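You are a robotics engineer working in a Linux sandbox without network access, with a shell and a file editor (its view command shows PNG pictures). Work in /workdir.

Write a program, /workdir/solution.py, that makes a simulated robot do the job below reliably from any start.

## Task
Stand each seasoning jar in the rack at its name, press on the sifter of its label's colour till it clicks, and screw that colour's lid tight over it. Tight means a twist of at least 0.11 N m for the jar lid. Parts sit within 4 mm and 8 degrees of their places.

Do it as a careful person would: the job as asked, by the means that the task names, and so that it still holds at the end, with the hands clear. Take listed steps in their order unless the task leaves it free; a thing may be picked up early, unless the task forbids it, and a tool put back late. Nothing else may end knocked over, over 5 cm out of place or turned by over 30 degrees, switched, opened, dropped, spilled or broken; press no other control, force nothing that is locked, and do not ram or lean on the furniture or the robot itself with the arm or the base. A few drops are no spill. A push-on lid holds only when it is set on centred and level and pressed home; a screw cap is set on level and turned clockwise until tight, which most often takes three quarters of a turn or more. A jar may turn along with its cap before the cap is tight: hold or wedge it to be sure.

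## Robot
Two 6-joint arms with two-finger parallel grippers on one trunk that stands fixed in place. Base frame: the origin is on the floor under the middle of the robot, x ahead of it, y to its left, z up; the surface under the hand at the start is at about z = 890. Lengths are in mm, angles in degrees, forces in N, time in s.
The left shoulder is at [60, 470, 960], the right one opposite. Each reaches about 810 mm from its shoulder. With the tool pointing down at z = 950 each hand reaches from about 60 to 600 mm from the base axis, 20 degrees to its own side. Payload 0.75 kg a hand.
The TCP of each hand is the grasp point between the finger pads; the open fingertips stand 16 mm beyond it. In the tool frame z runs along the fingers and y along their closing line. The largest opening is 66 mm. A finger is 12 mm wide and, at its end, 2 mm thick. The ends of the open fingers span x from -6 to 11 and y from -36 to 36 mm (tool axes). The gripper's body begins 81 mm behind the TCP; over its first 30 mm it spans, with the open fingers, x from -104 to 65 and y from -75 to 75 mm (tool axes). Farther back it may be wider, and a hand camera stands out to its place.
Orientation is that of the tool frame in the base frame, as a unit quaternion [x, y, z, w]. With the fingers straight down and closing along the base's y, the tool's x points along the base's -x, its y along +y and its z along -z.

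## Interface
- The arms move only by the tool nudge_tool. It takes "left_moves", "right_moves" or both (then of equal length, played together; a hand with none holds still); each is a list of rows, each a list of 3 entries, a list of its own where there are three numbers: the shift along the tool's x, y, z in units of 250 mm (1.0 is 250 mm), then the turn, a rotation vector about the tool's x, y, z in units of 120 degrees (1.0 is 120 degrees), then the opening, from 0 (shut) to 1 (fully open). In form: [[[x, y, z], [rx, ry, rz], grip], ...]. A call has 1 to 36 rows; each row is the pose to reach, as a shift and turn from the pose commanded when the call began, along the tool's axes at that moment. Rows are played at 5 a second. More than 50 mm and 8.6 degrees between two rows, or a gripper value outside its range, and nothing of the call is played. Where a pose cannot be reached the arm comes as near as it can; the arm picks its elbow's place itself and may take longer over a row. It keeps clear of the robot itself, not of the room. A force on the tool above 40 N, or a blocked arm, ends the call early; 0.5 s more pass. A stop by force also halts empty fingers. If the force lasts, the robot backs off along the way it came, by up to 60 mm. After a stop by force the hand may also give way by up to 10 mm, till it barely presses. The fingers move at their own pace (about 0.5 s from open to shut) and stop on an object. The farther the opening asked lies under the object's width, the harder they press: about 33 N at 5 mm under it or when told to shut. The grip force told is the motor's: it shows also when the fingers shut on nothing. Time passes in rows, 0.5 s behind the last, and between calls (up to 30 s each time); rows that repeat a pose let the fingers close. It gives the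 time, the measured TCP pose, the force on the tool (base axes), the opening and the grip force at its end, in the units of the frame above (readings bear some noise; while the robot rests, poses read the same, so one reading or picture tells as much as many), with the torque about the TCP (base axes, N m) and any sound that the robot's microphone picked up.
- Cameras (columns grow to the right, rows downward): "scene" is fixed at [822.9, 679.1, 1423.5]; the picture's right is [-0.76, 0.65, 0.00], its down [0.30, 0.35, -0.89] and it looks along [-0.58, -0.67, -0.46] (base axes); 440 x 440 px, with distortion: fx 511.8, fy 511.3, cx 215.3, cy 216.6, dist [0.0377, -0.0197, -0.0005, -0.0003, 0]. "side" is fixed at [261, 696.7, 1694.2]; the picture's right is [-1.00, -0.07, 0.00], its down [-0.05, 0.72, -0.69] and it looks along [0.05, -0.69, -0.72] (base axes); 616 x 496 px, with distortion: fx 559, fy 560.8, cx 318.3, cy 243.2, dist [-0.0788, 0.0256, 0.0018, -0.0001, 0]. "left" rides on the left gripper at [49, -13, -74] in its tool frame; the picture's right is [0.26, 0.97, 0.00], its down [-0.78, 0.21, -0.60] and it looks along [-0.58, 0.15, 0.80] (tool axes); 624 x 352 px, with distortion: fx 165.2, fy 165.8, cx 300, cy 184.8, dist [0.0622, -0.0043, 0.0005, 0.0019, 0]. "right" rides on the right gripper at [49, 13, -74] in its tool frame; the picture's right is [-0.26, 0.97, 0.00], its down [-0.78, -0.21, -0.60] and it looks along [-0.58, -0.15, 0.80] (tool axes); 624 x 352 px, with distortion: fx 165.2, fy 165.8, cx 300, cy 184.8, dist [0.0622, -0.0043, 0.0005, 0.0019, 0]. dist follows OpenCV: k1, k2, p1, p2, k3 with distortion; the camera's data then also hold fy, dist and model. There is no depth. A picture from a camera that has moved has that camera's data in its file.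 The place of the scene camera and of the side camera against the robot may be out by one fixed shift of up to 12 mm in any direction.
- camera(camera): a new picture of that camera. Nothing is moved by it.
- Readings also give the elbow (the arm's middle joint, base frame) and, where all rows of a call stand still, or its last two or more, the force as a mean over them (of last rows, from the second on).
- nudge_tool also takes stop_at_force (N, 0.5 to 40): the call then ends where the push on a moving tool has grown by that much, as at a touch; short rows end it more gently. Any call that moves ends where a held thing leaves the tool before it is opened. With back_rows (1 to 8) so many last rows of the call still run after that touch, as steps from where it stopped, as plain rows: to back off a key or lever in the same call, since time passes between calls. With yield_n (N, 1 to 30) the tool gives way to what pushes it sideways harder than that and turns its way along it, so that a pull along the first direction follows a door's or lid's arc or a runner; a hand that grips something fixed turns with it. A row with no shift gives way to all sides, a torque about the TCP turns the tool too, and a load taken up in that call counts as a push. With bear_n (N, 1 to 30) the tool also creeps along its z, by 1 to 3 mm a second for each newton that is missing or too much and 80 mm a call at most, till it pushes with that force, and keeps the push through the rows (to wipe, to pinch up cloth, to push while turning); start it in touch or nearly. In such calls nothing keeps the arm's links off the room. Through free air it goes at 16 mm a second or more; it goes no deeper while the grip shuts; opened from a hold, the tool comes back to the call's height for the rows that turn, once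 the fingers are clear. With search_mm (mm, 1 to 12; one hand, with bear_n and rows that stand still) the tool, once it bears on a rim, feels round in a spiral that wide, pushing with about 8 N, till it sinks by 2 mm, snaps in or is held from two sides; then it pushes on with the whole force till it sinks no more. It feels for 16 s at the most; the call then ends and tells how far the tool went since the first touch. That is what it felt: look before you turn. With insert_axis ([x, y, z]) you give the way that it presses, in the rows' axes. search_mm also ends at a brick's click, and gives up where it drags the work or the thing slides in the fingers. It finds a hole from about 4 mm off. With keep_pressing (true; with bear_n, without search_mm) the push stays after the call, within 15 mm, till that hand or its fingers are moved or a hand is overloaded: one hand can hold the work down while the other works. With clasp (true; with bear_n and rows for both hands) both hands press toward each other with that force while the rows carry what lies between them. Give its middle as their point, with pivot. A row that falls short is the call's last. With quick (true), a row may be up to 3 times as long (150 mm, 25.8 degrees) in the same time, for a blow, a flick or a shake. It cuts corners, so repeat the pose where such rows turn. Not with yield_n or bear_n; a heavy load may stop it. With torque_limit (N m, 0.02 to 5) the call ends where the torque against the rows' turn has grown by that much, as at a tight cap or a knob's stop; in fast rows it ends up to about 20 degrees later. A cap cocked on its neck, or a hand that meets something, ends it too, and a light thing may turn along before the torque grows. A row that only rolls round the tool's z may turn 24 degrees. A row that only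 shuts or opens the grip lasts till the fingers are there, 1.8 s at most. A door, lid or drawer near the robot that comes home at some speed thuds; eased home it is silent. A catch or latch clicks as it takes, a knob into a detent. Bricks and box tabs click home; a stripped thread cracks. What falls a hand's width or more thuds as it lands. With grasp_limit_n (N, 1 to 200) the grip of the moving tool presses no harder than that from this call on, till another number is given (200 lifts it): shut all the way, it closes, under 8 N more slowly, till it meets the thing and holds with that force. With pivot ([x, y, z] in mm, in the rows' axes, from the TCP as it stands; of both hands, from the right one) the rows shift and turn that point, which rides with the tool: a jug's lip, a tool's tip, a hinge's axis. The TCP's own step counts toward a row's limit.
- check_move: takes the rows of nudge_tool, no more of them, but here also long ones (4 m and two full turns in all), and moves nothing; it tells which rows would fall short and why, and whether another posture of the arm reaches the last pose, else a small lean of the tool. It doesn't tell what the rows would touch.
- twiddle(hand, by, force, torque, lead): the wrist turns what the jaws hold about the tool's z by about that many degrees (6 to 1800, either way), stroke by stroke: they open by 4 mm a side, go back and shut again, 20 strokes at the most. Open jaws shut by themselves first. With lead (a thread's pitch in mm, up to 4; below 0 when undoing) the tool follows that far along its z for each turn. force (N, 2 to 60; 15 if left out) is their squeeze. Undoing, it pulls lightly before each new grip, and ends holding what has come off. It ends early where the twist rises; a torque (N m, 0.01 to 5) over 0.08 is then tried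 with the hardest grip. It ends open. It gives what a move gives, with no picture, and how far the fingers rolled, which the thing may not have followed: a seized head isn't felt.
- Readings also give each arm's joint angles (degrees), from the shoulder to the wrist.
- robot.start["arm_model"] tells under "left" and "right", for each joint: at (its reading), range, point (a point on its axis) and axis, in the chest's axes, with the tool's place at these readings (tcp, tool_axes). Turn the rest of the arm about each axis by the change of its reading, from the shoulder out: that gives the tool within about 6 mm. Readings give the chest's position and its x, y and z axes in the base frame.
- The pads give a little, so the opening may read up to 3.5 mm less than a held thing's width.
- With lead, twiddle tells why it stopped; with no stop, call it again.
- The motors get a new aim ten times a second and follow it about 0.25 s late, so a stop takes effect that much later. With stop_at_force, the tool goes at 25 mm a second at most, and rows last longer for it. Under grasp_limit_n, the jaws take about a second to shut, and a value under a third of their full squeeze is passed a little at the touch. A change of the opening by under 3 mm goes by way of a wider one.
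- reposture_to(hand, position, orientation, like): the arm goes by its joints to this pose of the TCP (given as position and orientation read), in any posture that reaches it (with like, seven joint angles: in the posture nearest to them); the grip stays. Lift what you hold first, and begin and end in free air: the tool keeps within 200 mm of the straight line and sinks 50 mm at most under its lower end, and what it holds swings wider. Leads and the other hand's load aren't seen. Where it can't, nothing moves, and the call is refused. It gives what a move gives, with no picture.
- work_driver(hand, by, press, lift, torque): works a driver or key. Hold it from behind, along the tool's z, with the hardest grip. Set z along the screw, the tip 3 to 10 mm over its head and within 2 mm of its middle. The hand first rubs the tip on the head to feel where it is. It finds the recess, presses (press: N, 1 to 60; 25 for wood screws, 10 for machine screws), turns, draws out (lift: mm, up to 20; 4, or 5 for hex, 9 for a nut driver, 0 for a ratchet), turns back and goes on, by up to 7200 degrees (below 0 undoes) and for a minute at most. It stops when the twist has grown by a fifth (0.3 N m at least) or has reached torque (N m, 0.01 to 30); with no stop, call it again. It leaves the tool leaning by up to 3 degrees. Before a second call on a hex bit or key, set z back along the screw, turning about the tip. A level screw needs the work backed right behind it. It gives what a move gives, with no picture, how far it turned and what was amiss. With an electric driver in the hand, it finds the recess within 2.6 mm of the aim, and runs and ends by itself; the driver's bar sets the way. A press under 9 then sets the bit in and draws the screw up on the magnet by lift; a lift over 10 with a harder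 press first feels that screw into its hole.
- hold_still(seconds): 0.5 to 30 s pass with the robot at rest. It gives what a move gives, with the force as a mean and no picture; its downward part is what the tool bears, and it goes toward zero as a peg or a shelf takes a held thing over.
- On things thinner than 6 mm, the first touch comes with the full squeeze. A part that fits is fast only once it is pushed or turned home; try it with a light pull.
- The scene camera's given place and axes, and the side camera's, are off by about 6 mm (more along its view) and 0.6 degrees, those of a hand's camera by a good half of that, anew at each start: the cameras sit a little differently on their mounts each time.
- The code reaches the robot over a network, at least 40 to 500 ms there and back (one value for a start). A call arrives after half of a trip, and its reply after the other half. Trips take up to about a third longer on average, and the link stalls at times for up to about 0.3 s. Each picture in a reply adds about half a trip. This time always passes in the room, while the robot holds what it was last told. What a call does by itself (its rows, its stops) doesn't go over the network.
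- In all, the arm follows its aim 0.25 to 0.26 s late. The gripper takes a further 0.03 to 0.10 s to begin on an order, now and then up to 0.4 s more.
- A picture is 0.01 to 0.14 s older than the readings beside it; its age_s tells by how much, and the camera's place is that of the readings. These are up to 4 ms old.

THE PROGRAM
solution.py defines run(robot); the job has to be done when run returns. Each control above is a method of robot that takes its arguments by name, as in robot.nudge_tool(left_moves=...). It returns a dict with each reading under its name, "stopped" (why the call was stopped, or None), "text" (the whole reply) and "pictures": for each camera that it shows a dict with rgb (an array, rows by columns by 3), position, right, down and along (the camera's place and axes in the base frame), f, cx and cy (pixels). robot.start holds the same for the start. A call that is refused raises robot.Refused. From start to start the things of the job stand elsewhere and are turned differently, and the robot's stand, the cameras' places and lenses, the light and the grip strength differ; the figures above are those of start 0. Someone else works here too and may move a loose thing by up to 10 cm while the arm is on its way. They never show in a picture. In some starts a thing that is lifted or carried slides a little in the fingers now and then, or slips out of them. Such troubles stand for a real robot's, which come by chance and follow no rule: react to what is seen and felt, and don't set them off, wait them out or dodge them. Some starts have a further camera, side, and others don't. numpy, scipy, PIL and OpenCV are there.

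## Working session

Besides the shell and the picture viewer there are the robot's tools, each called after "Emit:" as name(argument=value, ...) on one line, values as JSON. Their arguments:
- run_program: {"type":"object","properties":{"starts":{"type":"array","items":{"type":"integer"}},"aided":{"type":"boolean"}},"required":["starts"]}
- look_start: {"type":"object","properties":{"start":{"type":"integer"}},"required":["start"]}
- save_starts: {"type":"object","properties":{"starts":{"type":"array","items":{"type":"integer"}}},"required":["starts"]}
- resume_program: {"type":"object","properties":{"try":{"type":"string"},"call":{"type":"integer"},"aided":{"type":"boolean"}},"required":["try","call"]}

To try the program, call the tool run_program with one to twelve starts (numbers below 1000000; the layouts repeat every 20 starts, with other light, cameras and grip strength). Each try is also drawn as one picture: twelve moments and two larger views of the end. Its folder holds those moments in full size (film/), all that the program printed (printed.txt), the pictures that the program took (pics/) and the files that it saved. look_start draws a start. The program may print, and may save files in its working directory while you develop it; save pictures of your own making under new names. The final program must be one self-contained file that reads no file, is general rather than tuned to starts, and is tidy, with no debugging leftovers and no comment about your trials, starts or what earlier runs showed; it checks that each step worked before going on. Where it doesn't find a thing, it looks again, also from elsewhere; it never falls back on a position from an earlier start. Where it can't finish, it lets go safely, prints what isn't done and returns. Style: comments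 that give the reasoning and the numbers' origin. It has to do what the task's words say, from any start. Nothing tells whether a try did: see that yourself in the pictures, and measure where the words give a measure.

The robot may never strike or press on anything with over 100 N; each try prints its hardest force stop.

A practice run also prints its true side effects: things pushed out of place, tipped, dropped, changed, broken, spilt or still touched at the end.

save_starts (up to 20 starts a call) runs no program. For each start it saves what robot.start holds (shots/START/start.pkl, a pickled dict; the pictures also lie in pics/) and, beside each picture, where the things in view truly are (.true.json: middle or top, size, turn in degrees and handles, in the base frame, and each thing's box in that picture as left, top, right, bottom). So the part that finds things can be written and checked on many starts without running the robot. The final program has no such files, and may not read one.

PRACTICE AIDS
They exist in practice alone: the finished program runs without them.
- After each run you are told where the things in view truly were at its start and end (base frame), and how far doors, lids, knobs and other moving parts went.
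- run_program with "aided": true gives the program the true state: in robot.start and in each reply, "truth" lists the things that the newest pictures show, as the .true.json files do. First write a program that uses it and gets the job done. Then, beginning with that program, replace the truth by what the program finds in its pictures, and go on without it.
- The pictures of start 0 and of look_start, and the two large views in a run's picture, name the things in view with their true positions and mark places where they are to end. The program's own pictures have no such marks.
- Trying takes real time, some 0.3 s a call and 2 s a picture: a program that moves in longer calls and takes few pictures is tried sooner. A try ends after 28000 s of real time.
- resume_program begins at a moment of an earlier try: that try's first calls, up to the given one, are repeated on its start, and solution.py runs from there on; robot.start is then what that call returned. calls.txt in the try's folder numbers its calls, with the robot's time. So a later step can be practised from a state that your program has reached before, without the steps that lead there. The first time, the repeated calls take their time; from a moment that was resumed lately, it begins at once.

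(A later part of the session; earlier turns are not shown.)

Emit:
run_program(starts=[148,151,152,153,154,156,157,158], aided=true)

```text
start 148: the program ran to its end; ended at 677 s after 314 calls; force stops 0; side effects: none; picture: runs/021_start148/film.png
truly, at the start (base frame, mm): seasoning rack middle [513.0, 37.0, 904.0], turned 90.0 degrees; chilli jar middle [544.0, 249.0, 929.0], turned 67.0 degrees; sesame jar middle [438.0, 391.0, 929.0], turned -108.0 degrees; seaweed jar middle [542.0, 354.0, 929.0], turned -18.0 degrees; sea salt jar middle [461.0, 227.0, 929.0], turned 87.0 degrees; jar sifter middle [411.0, 24.0, 896.0], turned -90.0 degrees; jar lid middle [411.0, -363.0, 904.0], turned -57.0 degrees; jar sifter middle [393.0, 173.0, 896.0], turned 113.0 degrees; jar lid middle [467.0, -179.0, 904.0], turned -58.0 degrees; jar sifter middle [411.0, -87.0, 896.0], turned -46.0 degrees; jar lid middle [386.0, -161.0, 904.0], turned 115.0 degrees; jar sifter middle [417.0, 82.0, 896.0], turned 122.0 degrees; jar lid middle [567.0, -235.0, 904.0], turned 132.0 degrees; kitchen scale tare button middle [654.0, 5.0, 909.0], slid to -0.0 (shut 0.0, open 2.0); cereal bowl middle [690.0, -130.0, 921.0], turned -90.0 degrees; teaspoon middle [620.0, 300.0, 897.0], turned -90.0 degrees
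truly, at the end (base frame, mm): seasoning rack middle [513.0, 37.0, 904.0], turned 90.0 degrees; chilli jar middle [504.0, -71.0, 939.0], turned -90.0 degrees; sesame jar middle [505.0, 1.0, 939.0], turned -180.0 degrees; seaweed jar middle [504.0, 74.0, 939.0], turned -90.0 degrees; sea salt jar middle [461.0, 227.0, 929.0], turned 87.0 degrees; jar sifter middle [411.0, 24.0, 896.0], turned -90.0 degrees; jar lid middle [411.0, -363.0, 904.0], turned -57.0 degrees; jar sifter middle [393.0, 173.0, 896.0], turned 113.0 degrees; jar lid middle [467.0, -179.0, 904.0], turned -58.0 degrees; jar sifter middle [385.0, -120.0, 896.0], turned -34.0 degrees; jar lid middle [386.0, -162.0, 904.0], turned 115.0 degrees; jar sifter middle [417.0, 82.0, 896.0], turned 122.0 degrees; jar lid middle [567.0, -235.0, 904.0], turned 132.0 degrees; teaspoon middle [620.0, 300.0, 897.0], turned -90.0 degrees; mug middle [680.0, -330.0, 937.0], turned 110.0 degrees
truly, parts that move: kitchen scale tare button slides from 0 (shut) to 2 (open) mm: -0 at the start, -0 to -0 on the way, -0 at the end; kettle switch turns from 0 (shut) to 14 (open) degrees: 0 at the start, 0 to 0 on the way, 0 at the end; kettle lid turns from 0 (shut) to 82 (open) degrees: -0 at the start, -0 to -0 on the way, -0 at the end; cutlery drawer slides from 0 (shut) to 420 (open) mm: 0 at the start, 0 to 0 on the way, 0 at the end
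75 rack jar red - the red jar left the fingers
108 rack jar red - the fingers missed the fallen red jar
191 rack jar yellow - the yellow jar left the fingers
272 rack jar green - the green jar left the fingers
skip blue
cpu 62
wall {'nudge_tool': array([ 213.  ,  584.98, 1774.  ]), 'camera': array([101.  , 169.82,   0.  ])}

start 151: the program ran to its end; ended at 493 s after 344 calls; force stops 0; side effects: none; picture: runs/021_start151/film.png
truly, at the start (base frame, mm): seasoning rack middle [546.0, 92.0, 904.0], turned -90.0 degrees; chilli jar middle [507.0, 297.0, 929.0], turned -15.0 degrees; sesame jar middle [394.0, 447.0, 929.0], turned -11.0 degrees; seaweed jar middle [563.0, 424.0, 929.0], turned 98.0 degrees; sea salt jar middle [422.0, 365.0, 929.0], turned -104.0 degrees; jar sifter middle [456.0, 93.0, 896.0], turned -121.0 degrees; jar lid middle [552.0, -295.0, 904.0], turned -98.0 degrees; jar sifter middle [414.0, 265.0, 896.0], turned -21.0 degrees; jar lid middle [557.0, -105.0, 904.0], turned -80.0 degrees; jar sifter middle [430.0, -5.0, 896.0], turned 92.0 degrees; jar lid middle [466.0, -136.0, 904.0], turned -82.0 degrees; jar sifter middle [437.0, 192.0, 896.0], turned -79.0 degrees; jar lid middle [545.0, -205.0, 904.0], turned 176.0 degrees; teaspoon middle [620.0, 350.0, 897.0], turned -90.0 degrees; kitchen scale tare button middle [654.0, 55.0, 909.0], slid to -0.0 (shut 0.0, open 2.0)
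truly, at the end (base frame, mm): seasoning rack middle [546.0, 92.0, 904.0], turned -90.0 degrees; chilli jar middle [507.0, 293.0, 929.0], turned -9.0 degrees; sesame jar middle [554.0, 127.0, 939.0], turned -1.0 degrees; seaweed jar middle [555.0, 56.0, 939.0], turned 91.0 degrees; sea salt jar middle [553.0, -16.0, 939.0], turned 179.0 degrees; jar sifter middle [456.0, 93.0, 896.0], turned -121.0 degrees; jar lid middle [552.0, -295.0, 904.0], turned -98.0 degrees; jar sifter middle [414.0, 265.0, 896.0], turned -21.0 degrees; jar lid middle [557.0, -105.0, 904.0], turned -80.0 degrees; jar sifter middle [430.0, -5.0, 896.0], turned 92.0 degrees; jar lid middle [466.0, -136.0, 904.0], turned -82.0 degrees; jar sifter middle [437.0, 192.0, 896.0], turned -79.0 degrees; jar lid middle [545.0, -205.0, 904.0], turned 176.0 degrees; teaspoon middle [620.0, 350.0, 897.0], turned -90.0 degrees; mug middle [680.0, -280.0, 937.0], turned 110.0 degrees; kettle switch middle [713.0, 313.0, 928.0], turned to 0.0 degrees (shut 0.0, open 14.0)
truly, parts that move: kitchen scale tare button slides from 0 (shut) to 2 (open) mm: -0 at the start, -0 to -0 on the way, -0 at the end; kettle switch turns from 0 (shut) to 14 (open) degrees: 0 at the start, 0 to 0 on the way, 0 at the end; kettle lid turns from 0 (shut) to 82 (open) degrees: -0 at the start, -0 to -0 on the way, -0 at the end
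49 rack jar blue - the blue jar left the fingers
116 rack jar green - the green jar left the fingers
225 rack jar yellow - the yellow jar left the fingers
306 rack jar yellow - the yellow jar does not fit the seasoning rack
skip red
cpu 43
wall {'nudge_tool': array([ 240.  ,  527.09, 1485.  ]), 'camera': array([104.  , 146.79,   0.  ])}

start 152: the program ran to its end; ended at 1019 s after 430 calls; force stops 4, the hardest at 44 N; side effects: none; picture: runs/021_start152/film.png
truly, at the start (base frame, mm): seasoning rack middle [530.0, 63.0, 904.0], turned -90.0 degrees; chilli jar middle [558.0, 287.0, 929.0], turned -146.0 degrees; sesame jar middle [463.0, 321.0, 929.0], turned 126.0 degrees; seaweed jar middle [551.0, 409.0, 929.0], turned 32.0 degrees; sea salt jar middle [440.0, 241.0, 929.0], turned 127.0 degrees; jar sifter middle [406.0, 36.0, 896.0], turned -82.0 degrees; jar lid middle [444.0, -341.0, 904.0], turned -64.0 degrees; jar sifter middle [435.0, 149.0, 896.0], turned -96.0 degrees; jar lid middle [505.0, -149.0, 904.0], turned 123.0 degrees; jar sifter middle [441.0, -38.0, 896.0], turned -72.0 degrees; jar lid middle [403.0, -108.0, 904.0], turned -172.0 degrees; jar sifter middle [420.0, 90.0, 896.0], turned -91.0 degrees; jar lid middle [447.0, -233.0, 904.0], turned -18.0 degrees; teaspoon middle [620.0, 300.0, 897.0], turned -90.0 degrees; kitchen scale tare button middle [654.0, 5.0, 909.0], slid to -0.0 (shut 0.0, open 2.0)
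truly, at the end (base frame, mm): seasoning rack middle [530.0, 63.0, 904.0], turned -90.0 degrees; chilli jar middle [560.0, 283.0, 929.0], turned -140.0 degrees; sesame jar middle [538.0, 100.0, 939.0], turned 91.0 degrees; seaweed jar middle [433.0, 212.0, 929.0], turned 29.0 degrees; sea salt jar middle [556.0, 42.0, 940.0], turned 108.0 degrees; jar sifter middle [406.0, 36.0, 896.0], turned -82.0 degrees; jar lid middle [444.0, -341.0, 904.0], turned -64.0 degrees; jar sifter middle [435.0, 149.0, 896.0], turned -96.0 degrees; jar lid middle [505.0, -149.0, 904.0], turned 123.0 degrees; jar sifter middle [441.0, -38.0, 896.0], turned -72.0 degrees; jar lid middle [403.0, -108.0, 904.0], turned -172.0 degrees; jar sifter middle [420.0, 90.0, 896.0], turned -91.0 degrees; jar lid middle [447.0, -233.0, 904.0], turned -18.0 degrees; teaspoon middle [620.0, 300.0, 897.0], turned -90.0 degrees; mug middle [680.0, -330.0, 937.0], turned 110.0 degrees
truly, parts that move: kitchen scale tare button slides from 0 (shut) to 2 (open) mm: -0 at the start, -0 to -0 on the way, -0 at the end; kettle switch turns from 0 (shut) to 14 (open) degrees: 0 at the start, 0 to 0 on the way, 0 at the end; kettle lid turns from 0 (shut) to 82 (open) degrees: -0 at the start, -0 to -0 on the way, -0 at the end
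51 rack jar blue - the blue jar left the fingers
77 rack jar blue - the left hand does not get to the fallen blue jar
97 rack jar blue - the fallen blue jar is not where it was thought to be
112 rack jar blue - the fallen blue jar is not where it was thought to be
127 rack jar green - the green jar left the fingers
140 rack jar green - no hand can take the fallen green jar
144 rack jar green - no hand can take the fallen green jar
148 rack jar green - no hand can take the fallen green jar
162 rack jar yellow - the yellow jar left the fingers
skip red
218 rack jar blue - the fallen blue jar is not where it was thought to be
238 rack jar blue - the fallen blue jar is not where it was thought to be
255 rack jar blue - the fallen blue jar is not where it was thought to be
270 rack jar blue - the fallen blue jar is not where it was thought to be
330 rack jar green - the left arm was stopped: stopped in row 4 (left hand): the force on the tool passed its limit at 40 N (the readings are from after the stop); the commanded pose is now the measured one
357 rack jar green - the left arm was stopped: stopped in row 3 (left hand): the force on the tool passed its limit at 44 N (the readings are from after the stop); the commanded pose is now the measured one
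389 rack jar green - the left arm was stopped: stopped in row 4 (left hand): the force on the tool passed its limit at 40 N (the readings are from after the stop); the commanded pose is now the measured one
417 rack jar green - the left arm was stopped: stopped in row 5 (left hand): the force on the tool passed its limit at 41 N (the readings are from after the stop); the commanded pose is now the measured one
Not done: the blue jar is not in the rack; any later step on it is left out.
Not done: the green jar is not in the rack; any later step on it is left out.
cpu 125
wall {'nudge_tool': array([ 288.  ,  991.41, 2928.  ]), 'camera': array([142.  , 240.95,   0.  ])}

start 153: the program ran to its end; ended at 639 s after 333 calls; force stops 0; side effects: none; picture: runs/021_start153/film.png
truly, at the start (base frame, mm): seasoning rack middle [414.0, 49.0, 904.0], turned -95.0 degrees; chilli jar middle [419.0, 281.0, 929.0], turned 52.0 degrees; sesame jar middle [314.0, 400.0, 929.0], turned 109.0 degrees; seaweed jar middle [404.0, 402.0, 929.0], turned -39.0 degrees; sea salt jar middle [310.0, 284.0, 929.0], turned 113.0 degrees; jar sifter middle [315.0, 16.0, 896.0], turned -92.0 degrees; jar lid middle [310.0, -274.0, 904.0], turned -30.0 degrees; jar sifter middle [314.0, 206.0, 896.0], turned 58.0 degrees; jar lid middle [468.0, -185.0, 904.0], turned -140.0 degrees; jar sifter middle [302.0, -64.0, 896.0], turned -66.0 degrees; jar lid middle [319.0, -151.0, 904.0], turned -101.0 degrees; jar sifter middle [306.0, 115.0, 896.0], turned -79.0 degrees; jar lid middle [459.0, -269.0, 904.0], turned -133.0 degrees; kitchen scale tare button middle [554.0, 5.0, 909.0], slid to -0.0 (shut 0.0, open 2.0); teaspoon middle [520.0, 300.0, 897.0],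 turned -90.0 degrees; cereal bowl middle [590.0, -130.0, 921.0], turned -90.0 degrees
truly, at the end (base frame, mm): seasoning rack middle [414.0, 49.0, 904.0], turned -95.0 degrees; chilli jar middle [430.0, 278.0, 929.0], turned 62.0 degrees; sesame jar middle [424.0, 84.0, 939.0], turned 85.0 degrees; seaweed jar middle [419.0, 11.0, 939.0], turned -95.0 degrees; sea salt jar middle [279.0, 161.0, 929.0], turned 41.0 degrees; jar sifter middle [315.0, 16.0, 896.0], turned -92.0 degrees; jar lid middle [310.0, -274.0, 904.0], turned -30.0 degrees; jar sifter middle [313.0, 210.0, 896.0], turned 57.0 degrees; jar lid middle [468.0, -185.0, 904.0], turned -140.0 degrees; jar sifter middle [302.0, -64.0, 896.0], turned -66.0 degrees; jar lid middle [319.0, -151.0, 904.0], turned -101.0 degrees; jar sifter middle [306.0, 115.0, 896.0], turned -79.0 degrees; jar lid middle [459.0, -269.0, 904.0], turned -133.0 degrees; teaspoon middle [520.0, 300.0, 897.0], turned -90.0 degrees; mug middle [580.0, -330.0, 937.0], turned 110.0 degrees; kettle switch middle [614.0, 262.0, 928.0], turned to 0.0 degrees (shut 0.0, open 14.0)
truly, parts that move: kitchen scale tare button slides from 0 (shut) to 2 (open) mm: -0 at the start, -0 to -0 on the way, -0 at the end; kettle switch turns from 0 (shut) to 14 (open) degrees: 0 at the start, 0 to 0 on the way, 0 at the end; kettle lid turns from 0 (shut) to 82 (open) degrees: -0 at the start, -0 to -0 on the way, -0 at the end
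50 rack jar blue - the blue jar left the fingers
77 rack jar blue - the fallen blue jar left the fingers
89 rack jar blue - the blue jar has been moved
95 rack jar blue - the fingers missed the blue jar
112 rack jar green - the green jar left the fingers
131 rack jar green - the fingers missed the fallen green jar
239 rack jar yellow - the yellow jar left the fingers
skip red
283 rack jar blue - the fingers missed the blue jar
296 rack jar blue - the fingers missed the blue jar
314 rack jar blue - the fingers missed the blue jar
330 rack jar blue - the fingers missed the blue jar
Not done: the blue jar is not in the rack; any later step on it is left out.
cpu 97
wall {'nudge_tool': array([ 224.  ,  603.14, 1842.  ]), 'camera': array([109.  , 153.35,   0.  ])}

start 154: the program ran to its end; ended at 670 s after 406 calls; force stops 0; side effects: none; picture: runs/021_start154/film.png
truly, at the start (base frame, mm): seasoning rack middle [428.0, 24.0, 904.0], turned -97.0 degrees; chilli jar middle [447.0, 235.0, 929.0], turned 57.0 degrees; sesame jar middle [352.0, 358.0, 929.0], turned -102.0 degrees; seaweed jar middle [462.0, 360.0, 929.0], turned 87.0 degrees; sea salt jar middle [349.0, 226.0, 929.0], turned -95.0 degrees; jar sifter middle [297.0, -85.0, 896.0], turned -131.0 degrees; jar lid middle [317.0, -370.0, 904.0], turned 47.0 degrees; jar sifter middle [320.0, 139.0, 896.0], turned -105.0 degrees; jar lid middle [442.0, -238.0, 904.0], turned -150.0 degrees; jar sifter middle [291.0, -161.0, 896.0], turned 177.0 degrees; jar lid middle [357.0, -184.0, 904.0], turned 82.0 degrees; jar sifter middle [310.0, 67.0, 896.0], turned -119.0 degrees; jar lid middle [409.0, -379.0, 904.0], turned -152.0 degrees; cereal bowl middle [590.0, -180.0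, 921.0], turned -90.0 degrees; kitchen scale tare button middle [554.0, -45.0, 909.0], slid to -0.0 (shut 0.0, open 2.0); teaspoon middle [520.0, 250.0, 897.0], turned -90.0 degrees
truly, at the end (base frame, mm): seasoning rack middle [428.0, 24.0, 904.0], turned -97.0 degrees; chilli jar middle [447.0, 235.0, 929.0], turned 57.0 degrees; sesame jar middle [441.0, 59.0, 939.0], turned -96.0 degrees; seaweed jar middle [432.0, -13.0, 939.0], turned 84.0 degrees; sea salt jar middle [423.0, -85.0, 939.0], turned -96.0 degrees; jar sifter middle [297.0, -85.0, 896.0], turned -131.0 degrees; jar lid middle [317.0, -370.0, 904.0], turned 47.0 degrees; jar sifter middle [320.0, 139.0, 896.0], turned -105.0 degrees; jar lid middle [442.0, -238.0, 904.0], turned -150.0 degrees; jar sifter middle [291.0, -161.0, 896.0], turned 177.0 degrees; jar lid middle [357.0, -184.0, 904.0], turned 82.0 degrees; jar sifter middle [310.0, 67.0, 896.0], turned -119.0 degrees; jar lid middle [409.0, -379.0, 904.0], turned -152.0 degrees; teaspoon middle [520.0, 250.0, 897.0], turned -90.0 degrees; mug middle [580.0, -380.0, 937.0], turned 110.0 degrees; kettle switch middle [613.0, 213.0, 928.0], turned to 0.0 degrees (shut 0.0, open 14.0)
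truly, parts that move: kitchen scale tare button slides from 0 (shut) to 2 (open) mm: -0 at the start, -0 to -0 on the way, -0 at the end; kettle switch turns from 0 (shut) to 14 (open) degrees: 0 at the start, 0 to 0 on the way, 0 at the end; kettle lid turns from 0 (shut) to 82 (open) degrees: -0 at the start, -0 to -0 on the way, -0 at the end
48 rack jar blue - the blue jar left the fingers
119 rack jar green - the green jar left the fingers
184 rack jar green - the green jar left the fingers
309 rack jar green - the green jar does not stand up
358 rack jar yellow - the yellow jar left the fingers
skip red
cpu 59
wall {'nudge_tool': array([ 279.  ,  637.51, 2083.  ]), 'camera': array([127.  , 170.87,   0.  ])}

start 156: the program ran to its end; ended at 570 s after 335 calls; force stops 0; side effects: none; picture: runs/021_start156/film.png
truly, at the start (base frame, mm): seasoning rack middle [413.0, 10.0, 904.0], turned -90.0 degrees; chilli jar middle [452.0, 200.0, 929.0], turned -87.0 degrees; sesame jar middle [372.0, 305.0, 929.0], turned 86.0 degrees; seaweed jar middle [450.0, 330.0, 929.0], turned 91.0 degrees; sea salt jar middle [324.0, 230.0, 929.0], turned 136.0 degrees; jar sifter middle [309.0, -71.0, 896.0], turned -90.0 degrees; jar lid middle [372.0, -307.0, 904.0], turned -166.0 degrees; jar sifter middle [285.0, 156.0, 896.0], turned -23.0 degrees; jar lid middle [471.0, -232.0, 904.0], turned -33.0 degrees; jar sifter middle [277.0, -139.0, 896.0], turned -121.0 degrees; jar lid middle [349.0, -218.0, 904.0], turned -24.0 degrees; jar sifter middle [297.0, 41.0, 896.0], turned 170.0 degrees; jar lid middle [465.0, -317.0, 904.0], turned -173.0 degrees; kitchen scale tare button middle [554.0, -45.0, 909.0], slid to -0.0 (shut 0.0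, open 2.0); cereal bowl middle [590.0, -180.0, 921.0], turned -90.0 degrees; teaspoon middle [520.0, 250.0, 897.0], turned -90.0 degrees
truly, at the end (base frame, mm): seasoning rack middle [413.0, 10.0, 904.0], turned -90.0 degrees; chilli jar middle [452.0, 200.0, 929.0], turned -87.0 degrees; sesame jar middle [422.0, 46.0, 939.0], turned 90.0 degrees; seaweed jar middle [421.0, -26.0, 939.0], turned 90.0 degrees; sea salt jar middle [421.0, -98.0, 939.0], turned 90.0 degrees; jar sifter middle [309.0, -71.0, 896.0], turned -90.0 degrees; jar lid middle [372.0, -307.0, 904.0], turned -166.0 degrees; jar sifter middle [285.0, 156.0, 896.0], turned -23.0 degrees; jar lid middle [471.0, -232.0, 904.0], turned -33.0 degrees; jar sifter middle [277.0, -139.0, 896.0], turned -121.0 degrees; jar lid middle [349.0, -218.0, 904.0], turned -24.0 degrees; jar sifter middle [297.0, 41.0, 896.0], turned 170.0 degrees; jar lid middle [465.0, -317.0, 904.0], turned -173.0 degrees; mug middle [580.0, -380.0, 937.0], turned 110.0 degrees; teaspoon middle [520.0, 250.0, 897.0], turned -90.0 degrees; kettle switch middle [613.0, 212.0, 928.0], turned to 0.0 degrees (shut 0.0, open 14.0)
truly, parts that move: kitchen scale tare button slides from 0 (shut) to 2 (open) mm: -0 at the start, -0 to -0 on the way, -0 at the end; kettle switch turns from 0 (shut) to 14 (open) degrees: 0 at the start, 0 to 0 on the way, 0 at the end; kettle lid turns from 0 (shut) to 82 (open) degrees: -0 at the start, -0 to -0 on the way, -0 at the end
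48 rack jar blue - the blue jar left the fingers
153 rack jar green - the green jar left the fingers
247 rack jar yellow - the yellow jar left the fingers
skip red
cpu 75
wall {'nudge_tool': array([ 230.  ,  571.07, 1717.  ]), 'camera': array([105.  , 140.92,   0.  ])}

start 157: the program ran to its end; ended at 3354 s after 986 calls; force stops 0; side effects: none; picture: runs/021_start157/film.png
truly, at the start (base frame, mm): seasoning rack middle [446.0, -22.0, 904.0], turned 90.0 degrees; chilli jar middle [435.0, 193.0, 929.0], turned 142.0 degrees; sesame jar middle [300.0, 257.0, 929.0], turned 48.0 degrees; seaweed jar middle [424.0, 312.0, 929.0], turned -84.0 degrees; sea salt jar middle [274.0, 184.0, 929.0], turned -84.0 degrees; jar sifter middle [358.0, 53.0, 896.0], turned -171.0 degrees; jar lid middle [373.0, -376.0, 904.0], turned -40.0 degrees; jar sifter middle [335.0, 137.0, 896.0], turned 105.0 degrees; jar lid middle [415.0, -230.0, 904.0], turned 89.0 degrees; jar sifter middle [306.0, -15.0, 896.0], turned 50.0 degrees; jar lid middle [318.0, -242.0, 904.0], turned -98.0 degrees; jar sifter middle [303.0, 58.0, 896.0], turned -176.0 degrees; jar lid middle [469.0, -367.0, 904.0], turned -66.0 degrees; mug middle [580.0, -380.0, 937.0], turned 110.0 degrees; cereal bowl middle [590.0, -180.0, 921.0], turned -90.0 degrees; kitchen scale tare button middle [554.0, -45.0, 909.0], slid to -0.0 (shut 0.0, open 2.0)
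truly, at the end (base frame, mm): seasoning rack middle [446.0, -22.0, 904.0], turned 90.0 degrees; chilli jar middle [437.0, -130.0, 939.0], turned 90.0 degrees; sesame jar middle [348.0, 170.0, 912.0], turned 4.0 degrees; seaweed jar middle [437.0, 14.0, 939.0], turned -90.0 degrees; sea salt jar middle [274.0, 184.0, 929.0], turned -84.0 degrees; jar sifter middle [358.0, 53.0, 896.0], turned -171.0 degrees; jar lid middle [373.0, -376.0, 904.0], turned -40.0 degrees; jar sifter middle [314.0, 107.0, 896.0], turned 103.0 degrees; jar lid middle [415.0, -230.0, 904.0], turned 89.0 degrees; jar sifter middle [306.0, -15.0, 896.0], turned 50.0 degrees; jar lid middle [318.0, -242.0, 904.0], turned -98.0 degrees; jar sifter middle [303.0, 58.0, 896.0], turned -176.0 degrees; jar lid middle [469.0, -367.0, 904.0], turned -66.0 degrees; mug middle [580.0, -380.0, 937.0], turned 110.0 degrees; teaspoon middle [520.0, 250.0, 897.0], turned -90.0 degrees; kettle switch middle [613.0, 213.0, 928.0], turned to 0.0 degrees (shut 0.0, open 14.0)
truly, parts that move: kitchen scale tare button slides from 0 (shut) to 2 (open) mm: -0 at the start, -0 to -0 on the way, -0 at the end; kettle switch turns from 0 (shut) to 14 (open) degrees: 0 at the start, 0 to 0 on the way, 0 at the end; kettle lid turns from 0 (shut) to 82 (open) degrees: -0 at the start, -0 to -0 on the way, -0 at the end
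38 rack jar red - the red jar has been moved
72 rack jar red - the red jar left the fingers
114 rack jar yellow - the yellow jar left the fingers
208 rack jar yellow - it was not found
286 rack jar yellow - it was not found
408 rack jar yellow - it was not found
422 rack jar green - the green jar left the fingers
skip blue
583 rack jar yellow - it was not found
660 rack jar yellow - it was not found
783 rack jar yellow - it was not found
985 rack jar yellow - it was not found
Not done: the yellow jar is not in the rack; any later step on it is left out.
cpu 1375
wall {'nudge_tool': array([ 558.  , 2414.25, 7855.  ]), 'camera': array([428.  , 522.99,   0.  ])}

start 158: the program ran to its end; ended at 429 s after 219 calls; force stops 0; side effects: none; picture: runs/021_start158/film.png
truly, at the start (base frame, mm): seasoning rack middle [484.0, -49.0, 904.0], turned -85.0 degrees; chilli jar middle [451.0, 155.0, 929.0], turned -82.0 degrees; sesame jar middle [487.0, 240.0, 929.0], turned -76.0 degrees; seaweed jar middle [573.0, 264.0, 929.0], turned 83.0 degrees; sea salt jar middle [380.0, 106.0, 929.0], turned -76.0 degrees; jar sifter middle [365.0, -117.0, 896.0], turned 46.0 degrees; jar lid middle [354.0, -382.0, 904.0], turned -132.0 degrees; jar sifter middle [379.0, 20.0, 896.0], turned -23.0 degrees; jar lid middle [453.0, -306.0, 904.0], turned -135.0 degrees; jar sifter middle [386.0, -192.0, 896.0], turned -58.0 degrees; jar lid middle [322.0, -291.0, 904.0], turned -138.0 degrees; jar sifter middle [365.0, -51.0, 896.0], turned 17.0 degrees; jar lid middle [445.0, -402.0, 904.0], turned 53.0 degrees; cereal bowl middle [640.0, -280.0, 921.0], turned -90.0 degrees; kitchen scale tare button middle [604.0, -145.0, 909.0], slid to -0.0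 (shut 0.0, open 2.0); teaspoon middle [570.0, 150.0, 897.0], turned -90.0 degrees
truly, at the end (base frame, mm): seasoning rack middle [484.0, -49.0, 904.0], turned -85.0 degrees; chilli jar middle [451.0, 155.0, 929.0], turned -82.0 degrees; sesame jar middle [488.0, -12.0, 939.0], turned -86.0 degrees; seaweed jar middle [491.0, -266.0, 919.0], turned 69.0 degrees; sea salt jar middle [502.0, -156.0, 939.0], turned -84.0 degrees; jar sifter middle [365.0, -117.0, 896.0], turned 46.0 degrees; jar lid middle [354.0, -382.0, 904.0], turned -132.0 degrees; jar sifter middle [379.0, 20.0, 896.0], turned -23.0 degrees; jar lid middle [453.0, -306.0, 904.0], turned -135.0 degrees; jar sifter middle [386.0, -192.0, 896.0], turned -58.0 degrees; jar lid middle [322.0, -291.0, 904.0], turned -138.0 degrees; jar sifter middle [365.0, -51.0, 896.0], turned 17.0 degrees; jar lid middle [445.0, -402.0, 904.0], turned 53.0 degrees; mug middle [630.0, -480.0, 937.0], turned 110.0 degrees; cereal bowl middle [640.0, -280.0, 921.0], turned -90.0 degrees; teaspoon middle [570.0, 150.0, 897.0], turned -90.0 degrees
truly, parts that move: kitchen scale tare button slides from 0 (shut) to 2 (open) mm: -0 at the start, -0 to -0 on the way, -0 at the end; kettle switch turns from 0 (shut) to 14 (open) degrees: 0 at the start, 0 to 0 on the way, 0 at the end; kettle lid turns from 0 (shut) to 82 (open) degrees: -0 at the start, -0 to -0 on the way, -0 at the end; cutlery drawer slides from 0 (shut) to 420 (open) mm: 0 at the start, 0 to 0 on the way, 0 at the end
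48 rack jar blue - the blue jar left the fingers
123 rack jar green - the green jar left the fingers
138 rack jar green - no hand can take the fallen green jar
142 rack jar green - no hand can take the fallen green jar
146 rack jar green - no hand can take the fallen green jar
160 rack jar yellow - the yellow jar left the fingers
skip red
206 rack jar green - no hand can take the fallen green jar
210 rack jar green - no hand can take the fallen green jar
214 rack jar green - no hand can take the fallen green jar
218 rack jar green - no hand can take the fallen green jar
Not done: the green jar is not in the rack; any later step on it is left out.
cpu 28
wall {'nudge_tool': array([ 146.  ,  340.46, 1378.  ]), 'camera': array([ 73.  , 102.77,   0.  ])}
```

```bash
cd /workdir; ls; ls src dev; wc -l src/*; cat mk.sh; cat dev/ed.py
```

```text
dev
mk.sh
ov.py
ov.txt
pics
runs
shots
solution.py
src
start0
t1.py
dev:
aims.py
align.py
b1.py
bias.py
cal2.py
cal2s.py
core.py
cov.py
cov2.py
creep.py
creep2.py
creep3.py
creep4.py
e1.py
e2.py
e3.py
e4.py
ed.py
events.py
exp_dither.py
exp_settle.py
f1.py
f2.py
f3.py
f4.py
fg.py
fm.py
fp.py
fr.py
fs.py
fv.py
j1.py
k1.py
k2.py
kin0.py
lay.pkl
lib0.py
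mont.py
mv.py
o0.txt
o6.txt
ov2.py
ov3.py
p1.py
p2.py
p3.py
p4.py
p5.py
p6.py
p7.py
passive.py
poses2_004_start0.pkl
poses2_005_start5.pkl
poses2_005_start6.pkl
poses_004_start0.pkl
poses_005_start5.pkl
poses_005_start6.pkl
rec.py
replay.py
rp.py
rr.py
s1.py
s2.py
s3.py
snap.py
sv.py
sv2.py
sv3.py
t10.py
t11.py
t12.py
t2.py
t3.py
t4.py
t5.py
t6.py
t7.py
t8.py
t9.py
topple.py
trace.py
v0.py
w1.py
w2.py
x1.py
x2.py

src:
a_geometry.py
b_pictures.py
c_things.py
d_scene.py
e_arm.py
f_bench.py
g_plan.py
h_job.py
  131 src/a_geometry.py
  152 src/b_pictures.py
  276 src/c_things.py
  198 src/d_scene.py
  248 src/e_arm.py
  167 src/f_bench.py
  147 src/g_plan.py
  355 src/h_job.py
 1674 total
#!/bin/bash
# mk.sh dev [run call] | mk.sh final
cd /workdir
cat src/[a-w]_*.py | python3 -c "
import sys,re
s=sys.stdin.read(); s=re.sub(r'\n+(# -{20,})',r'\n\n\n\1',s); sys.stdout.write(s)" > /tmp/final.py
if [ "$1" = dev ]; then cat /tmp/final.py dev/rec.py dev/trace.py > solution.py; [ -n "$2" ] && echo "RESUME=('$2',$3)" >> solution.py; else cp /tmp/final.py solution.py; fi
python3 -c "compile(open('solution.py').read(),'s','exec')" && wc -l solution.py
def sub(path,a,b):
    path='/workdir/src/'+path.removesuffix('.py')+'.py' if '/' not in path else path
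    s=open(path).read(); assert s.count(a)==1,(path,a[:60],s.count(a)); open(path,'w').write(s.replace(a,b))
def between(path,a,b,new):
    path='/workdir/src/'+path.removesuffix('.py')+'.py' if '/' not in path else path
    s=open(path).read(); assert s.count(a)==1,(path,a,s.count(a)); i=s.index(a); j=s.index(b,i+1) if b else len(s); open(path,'w').write(s[:i]+new+s[j:])
```

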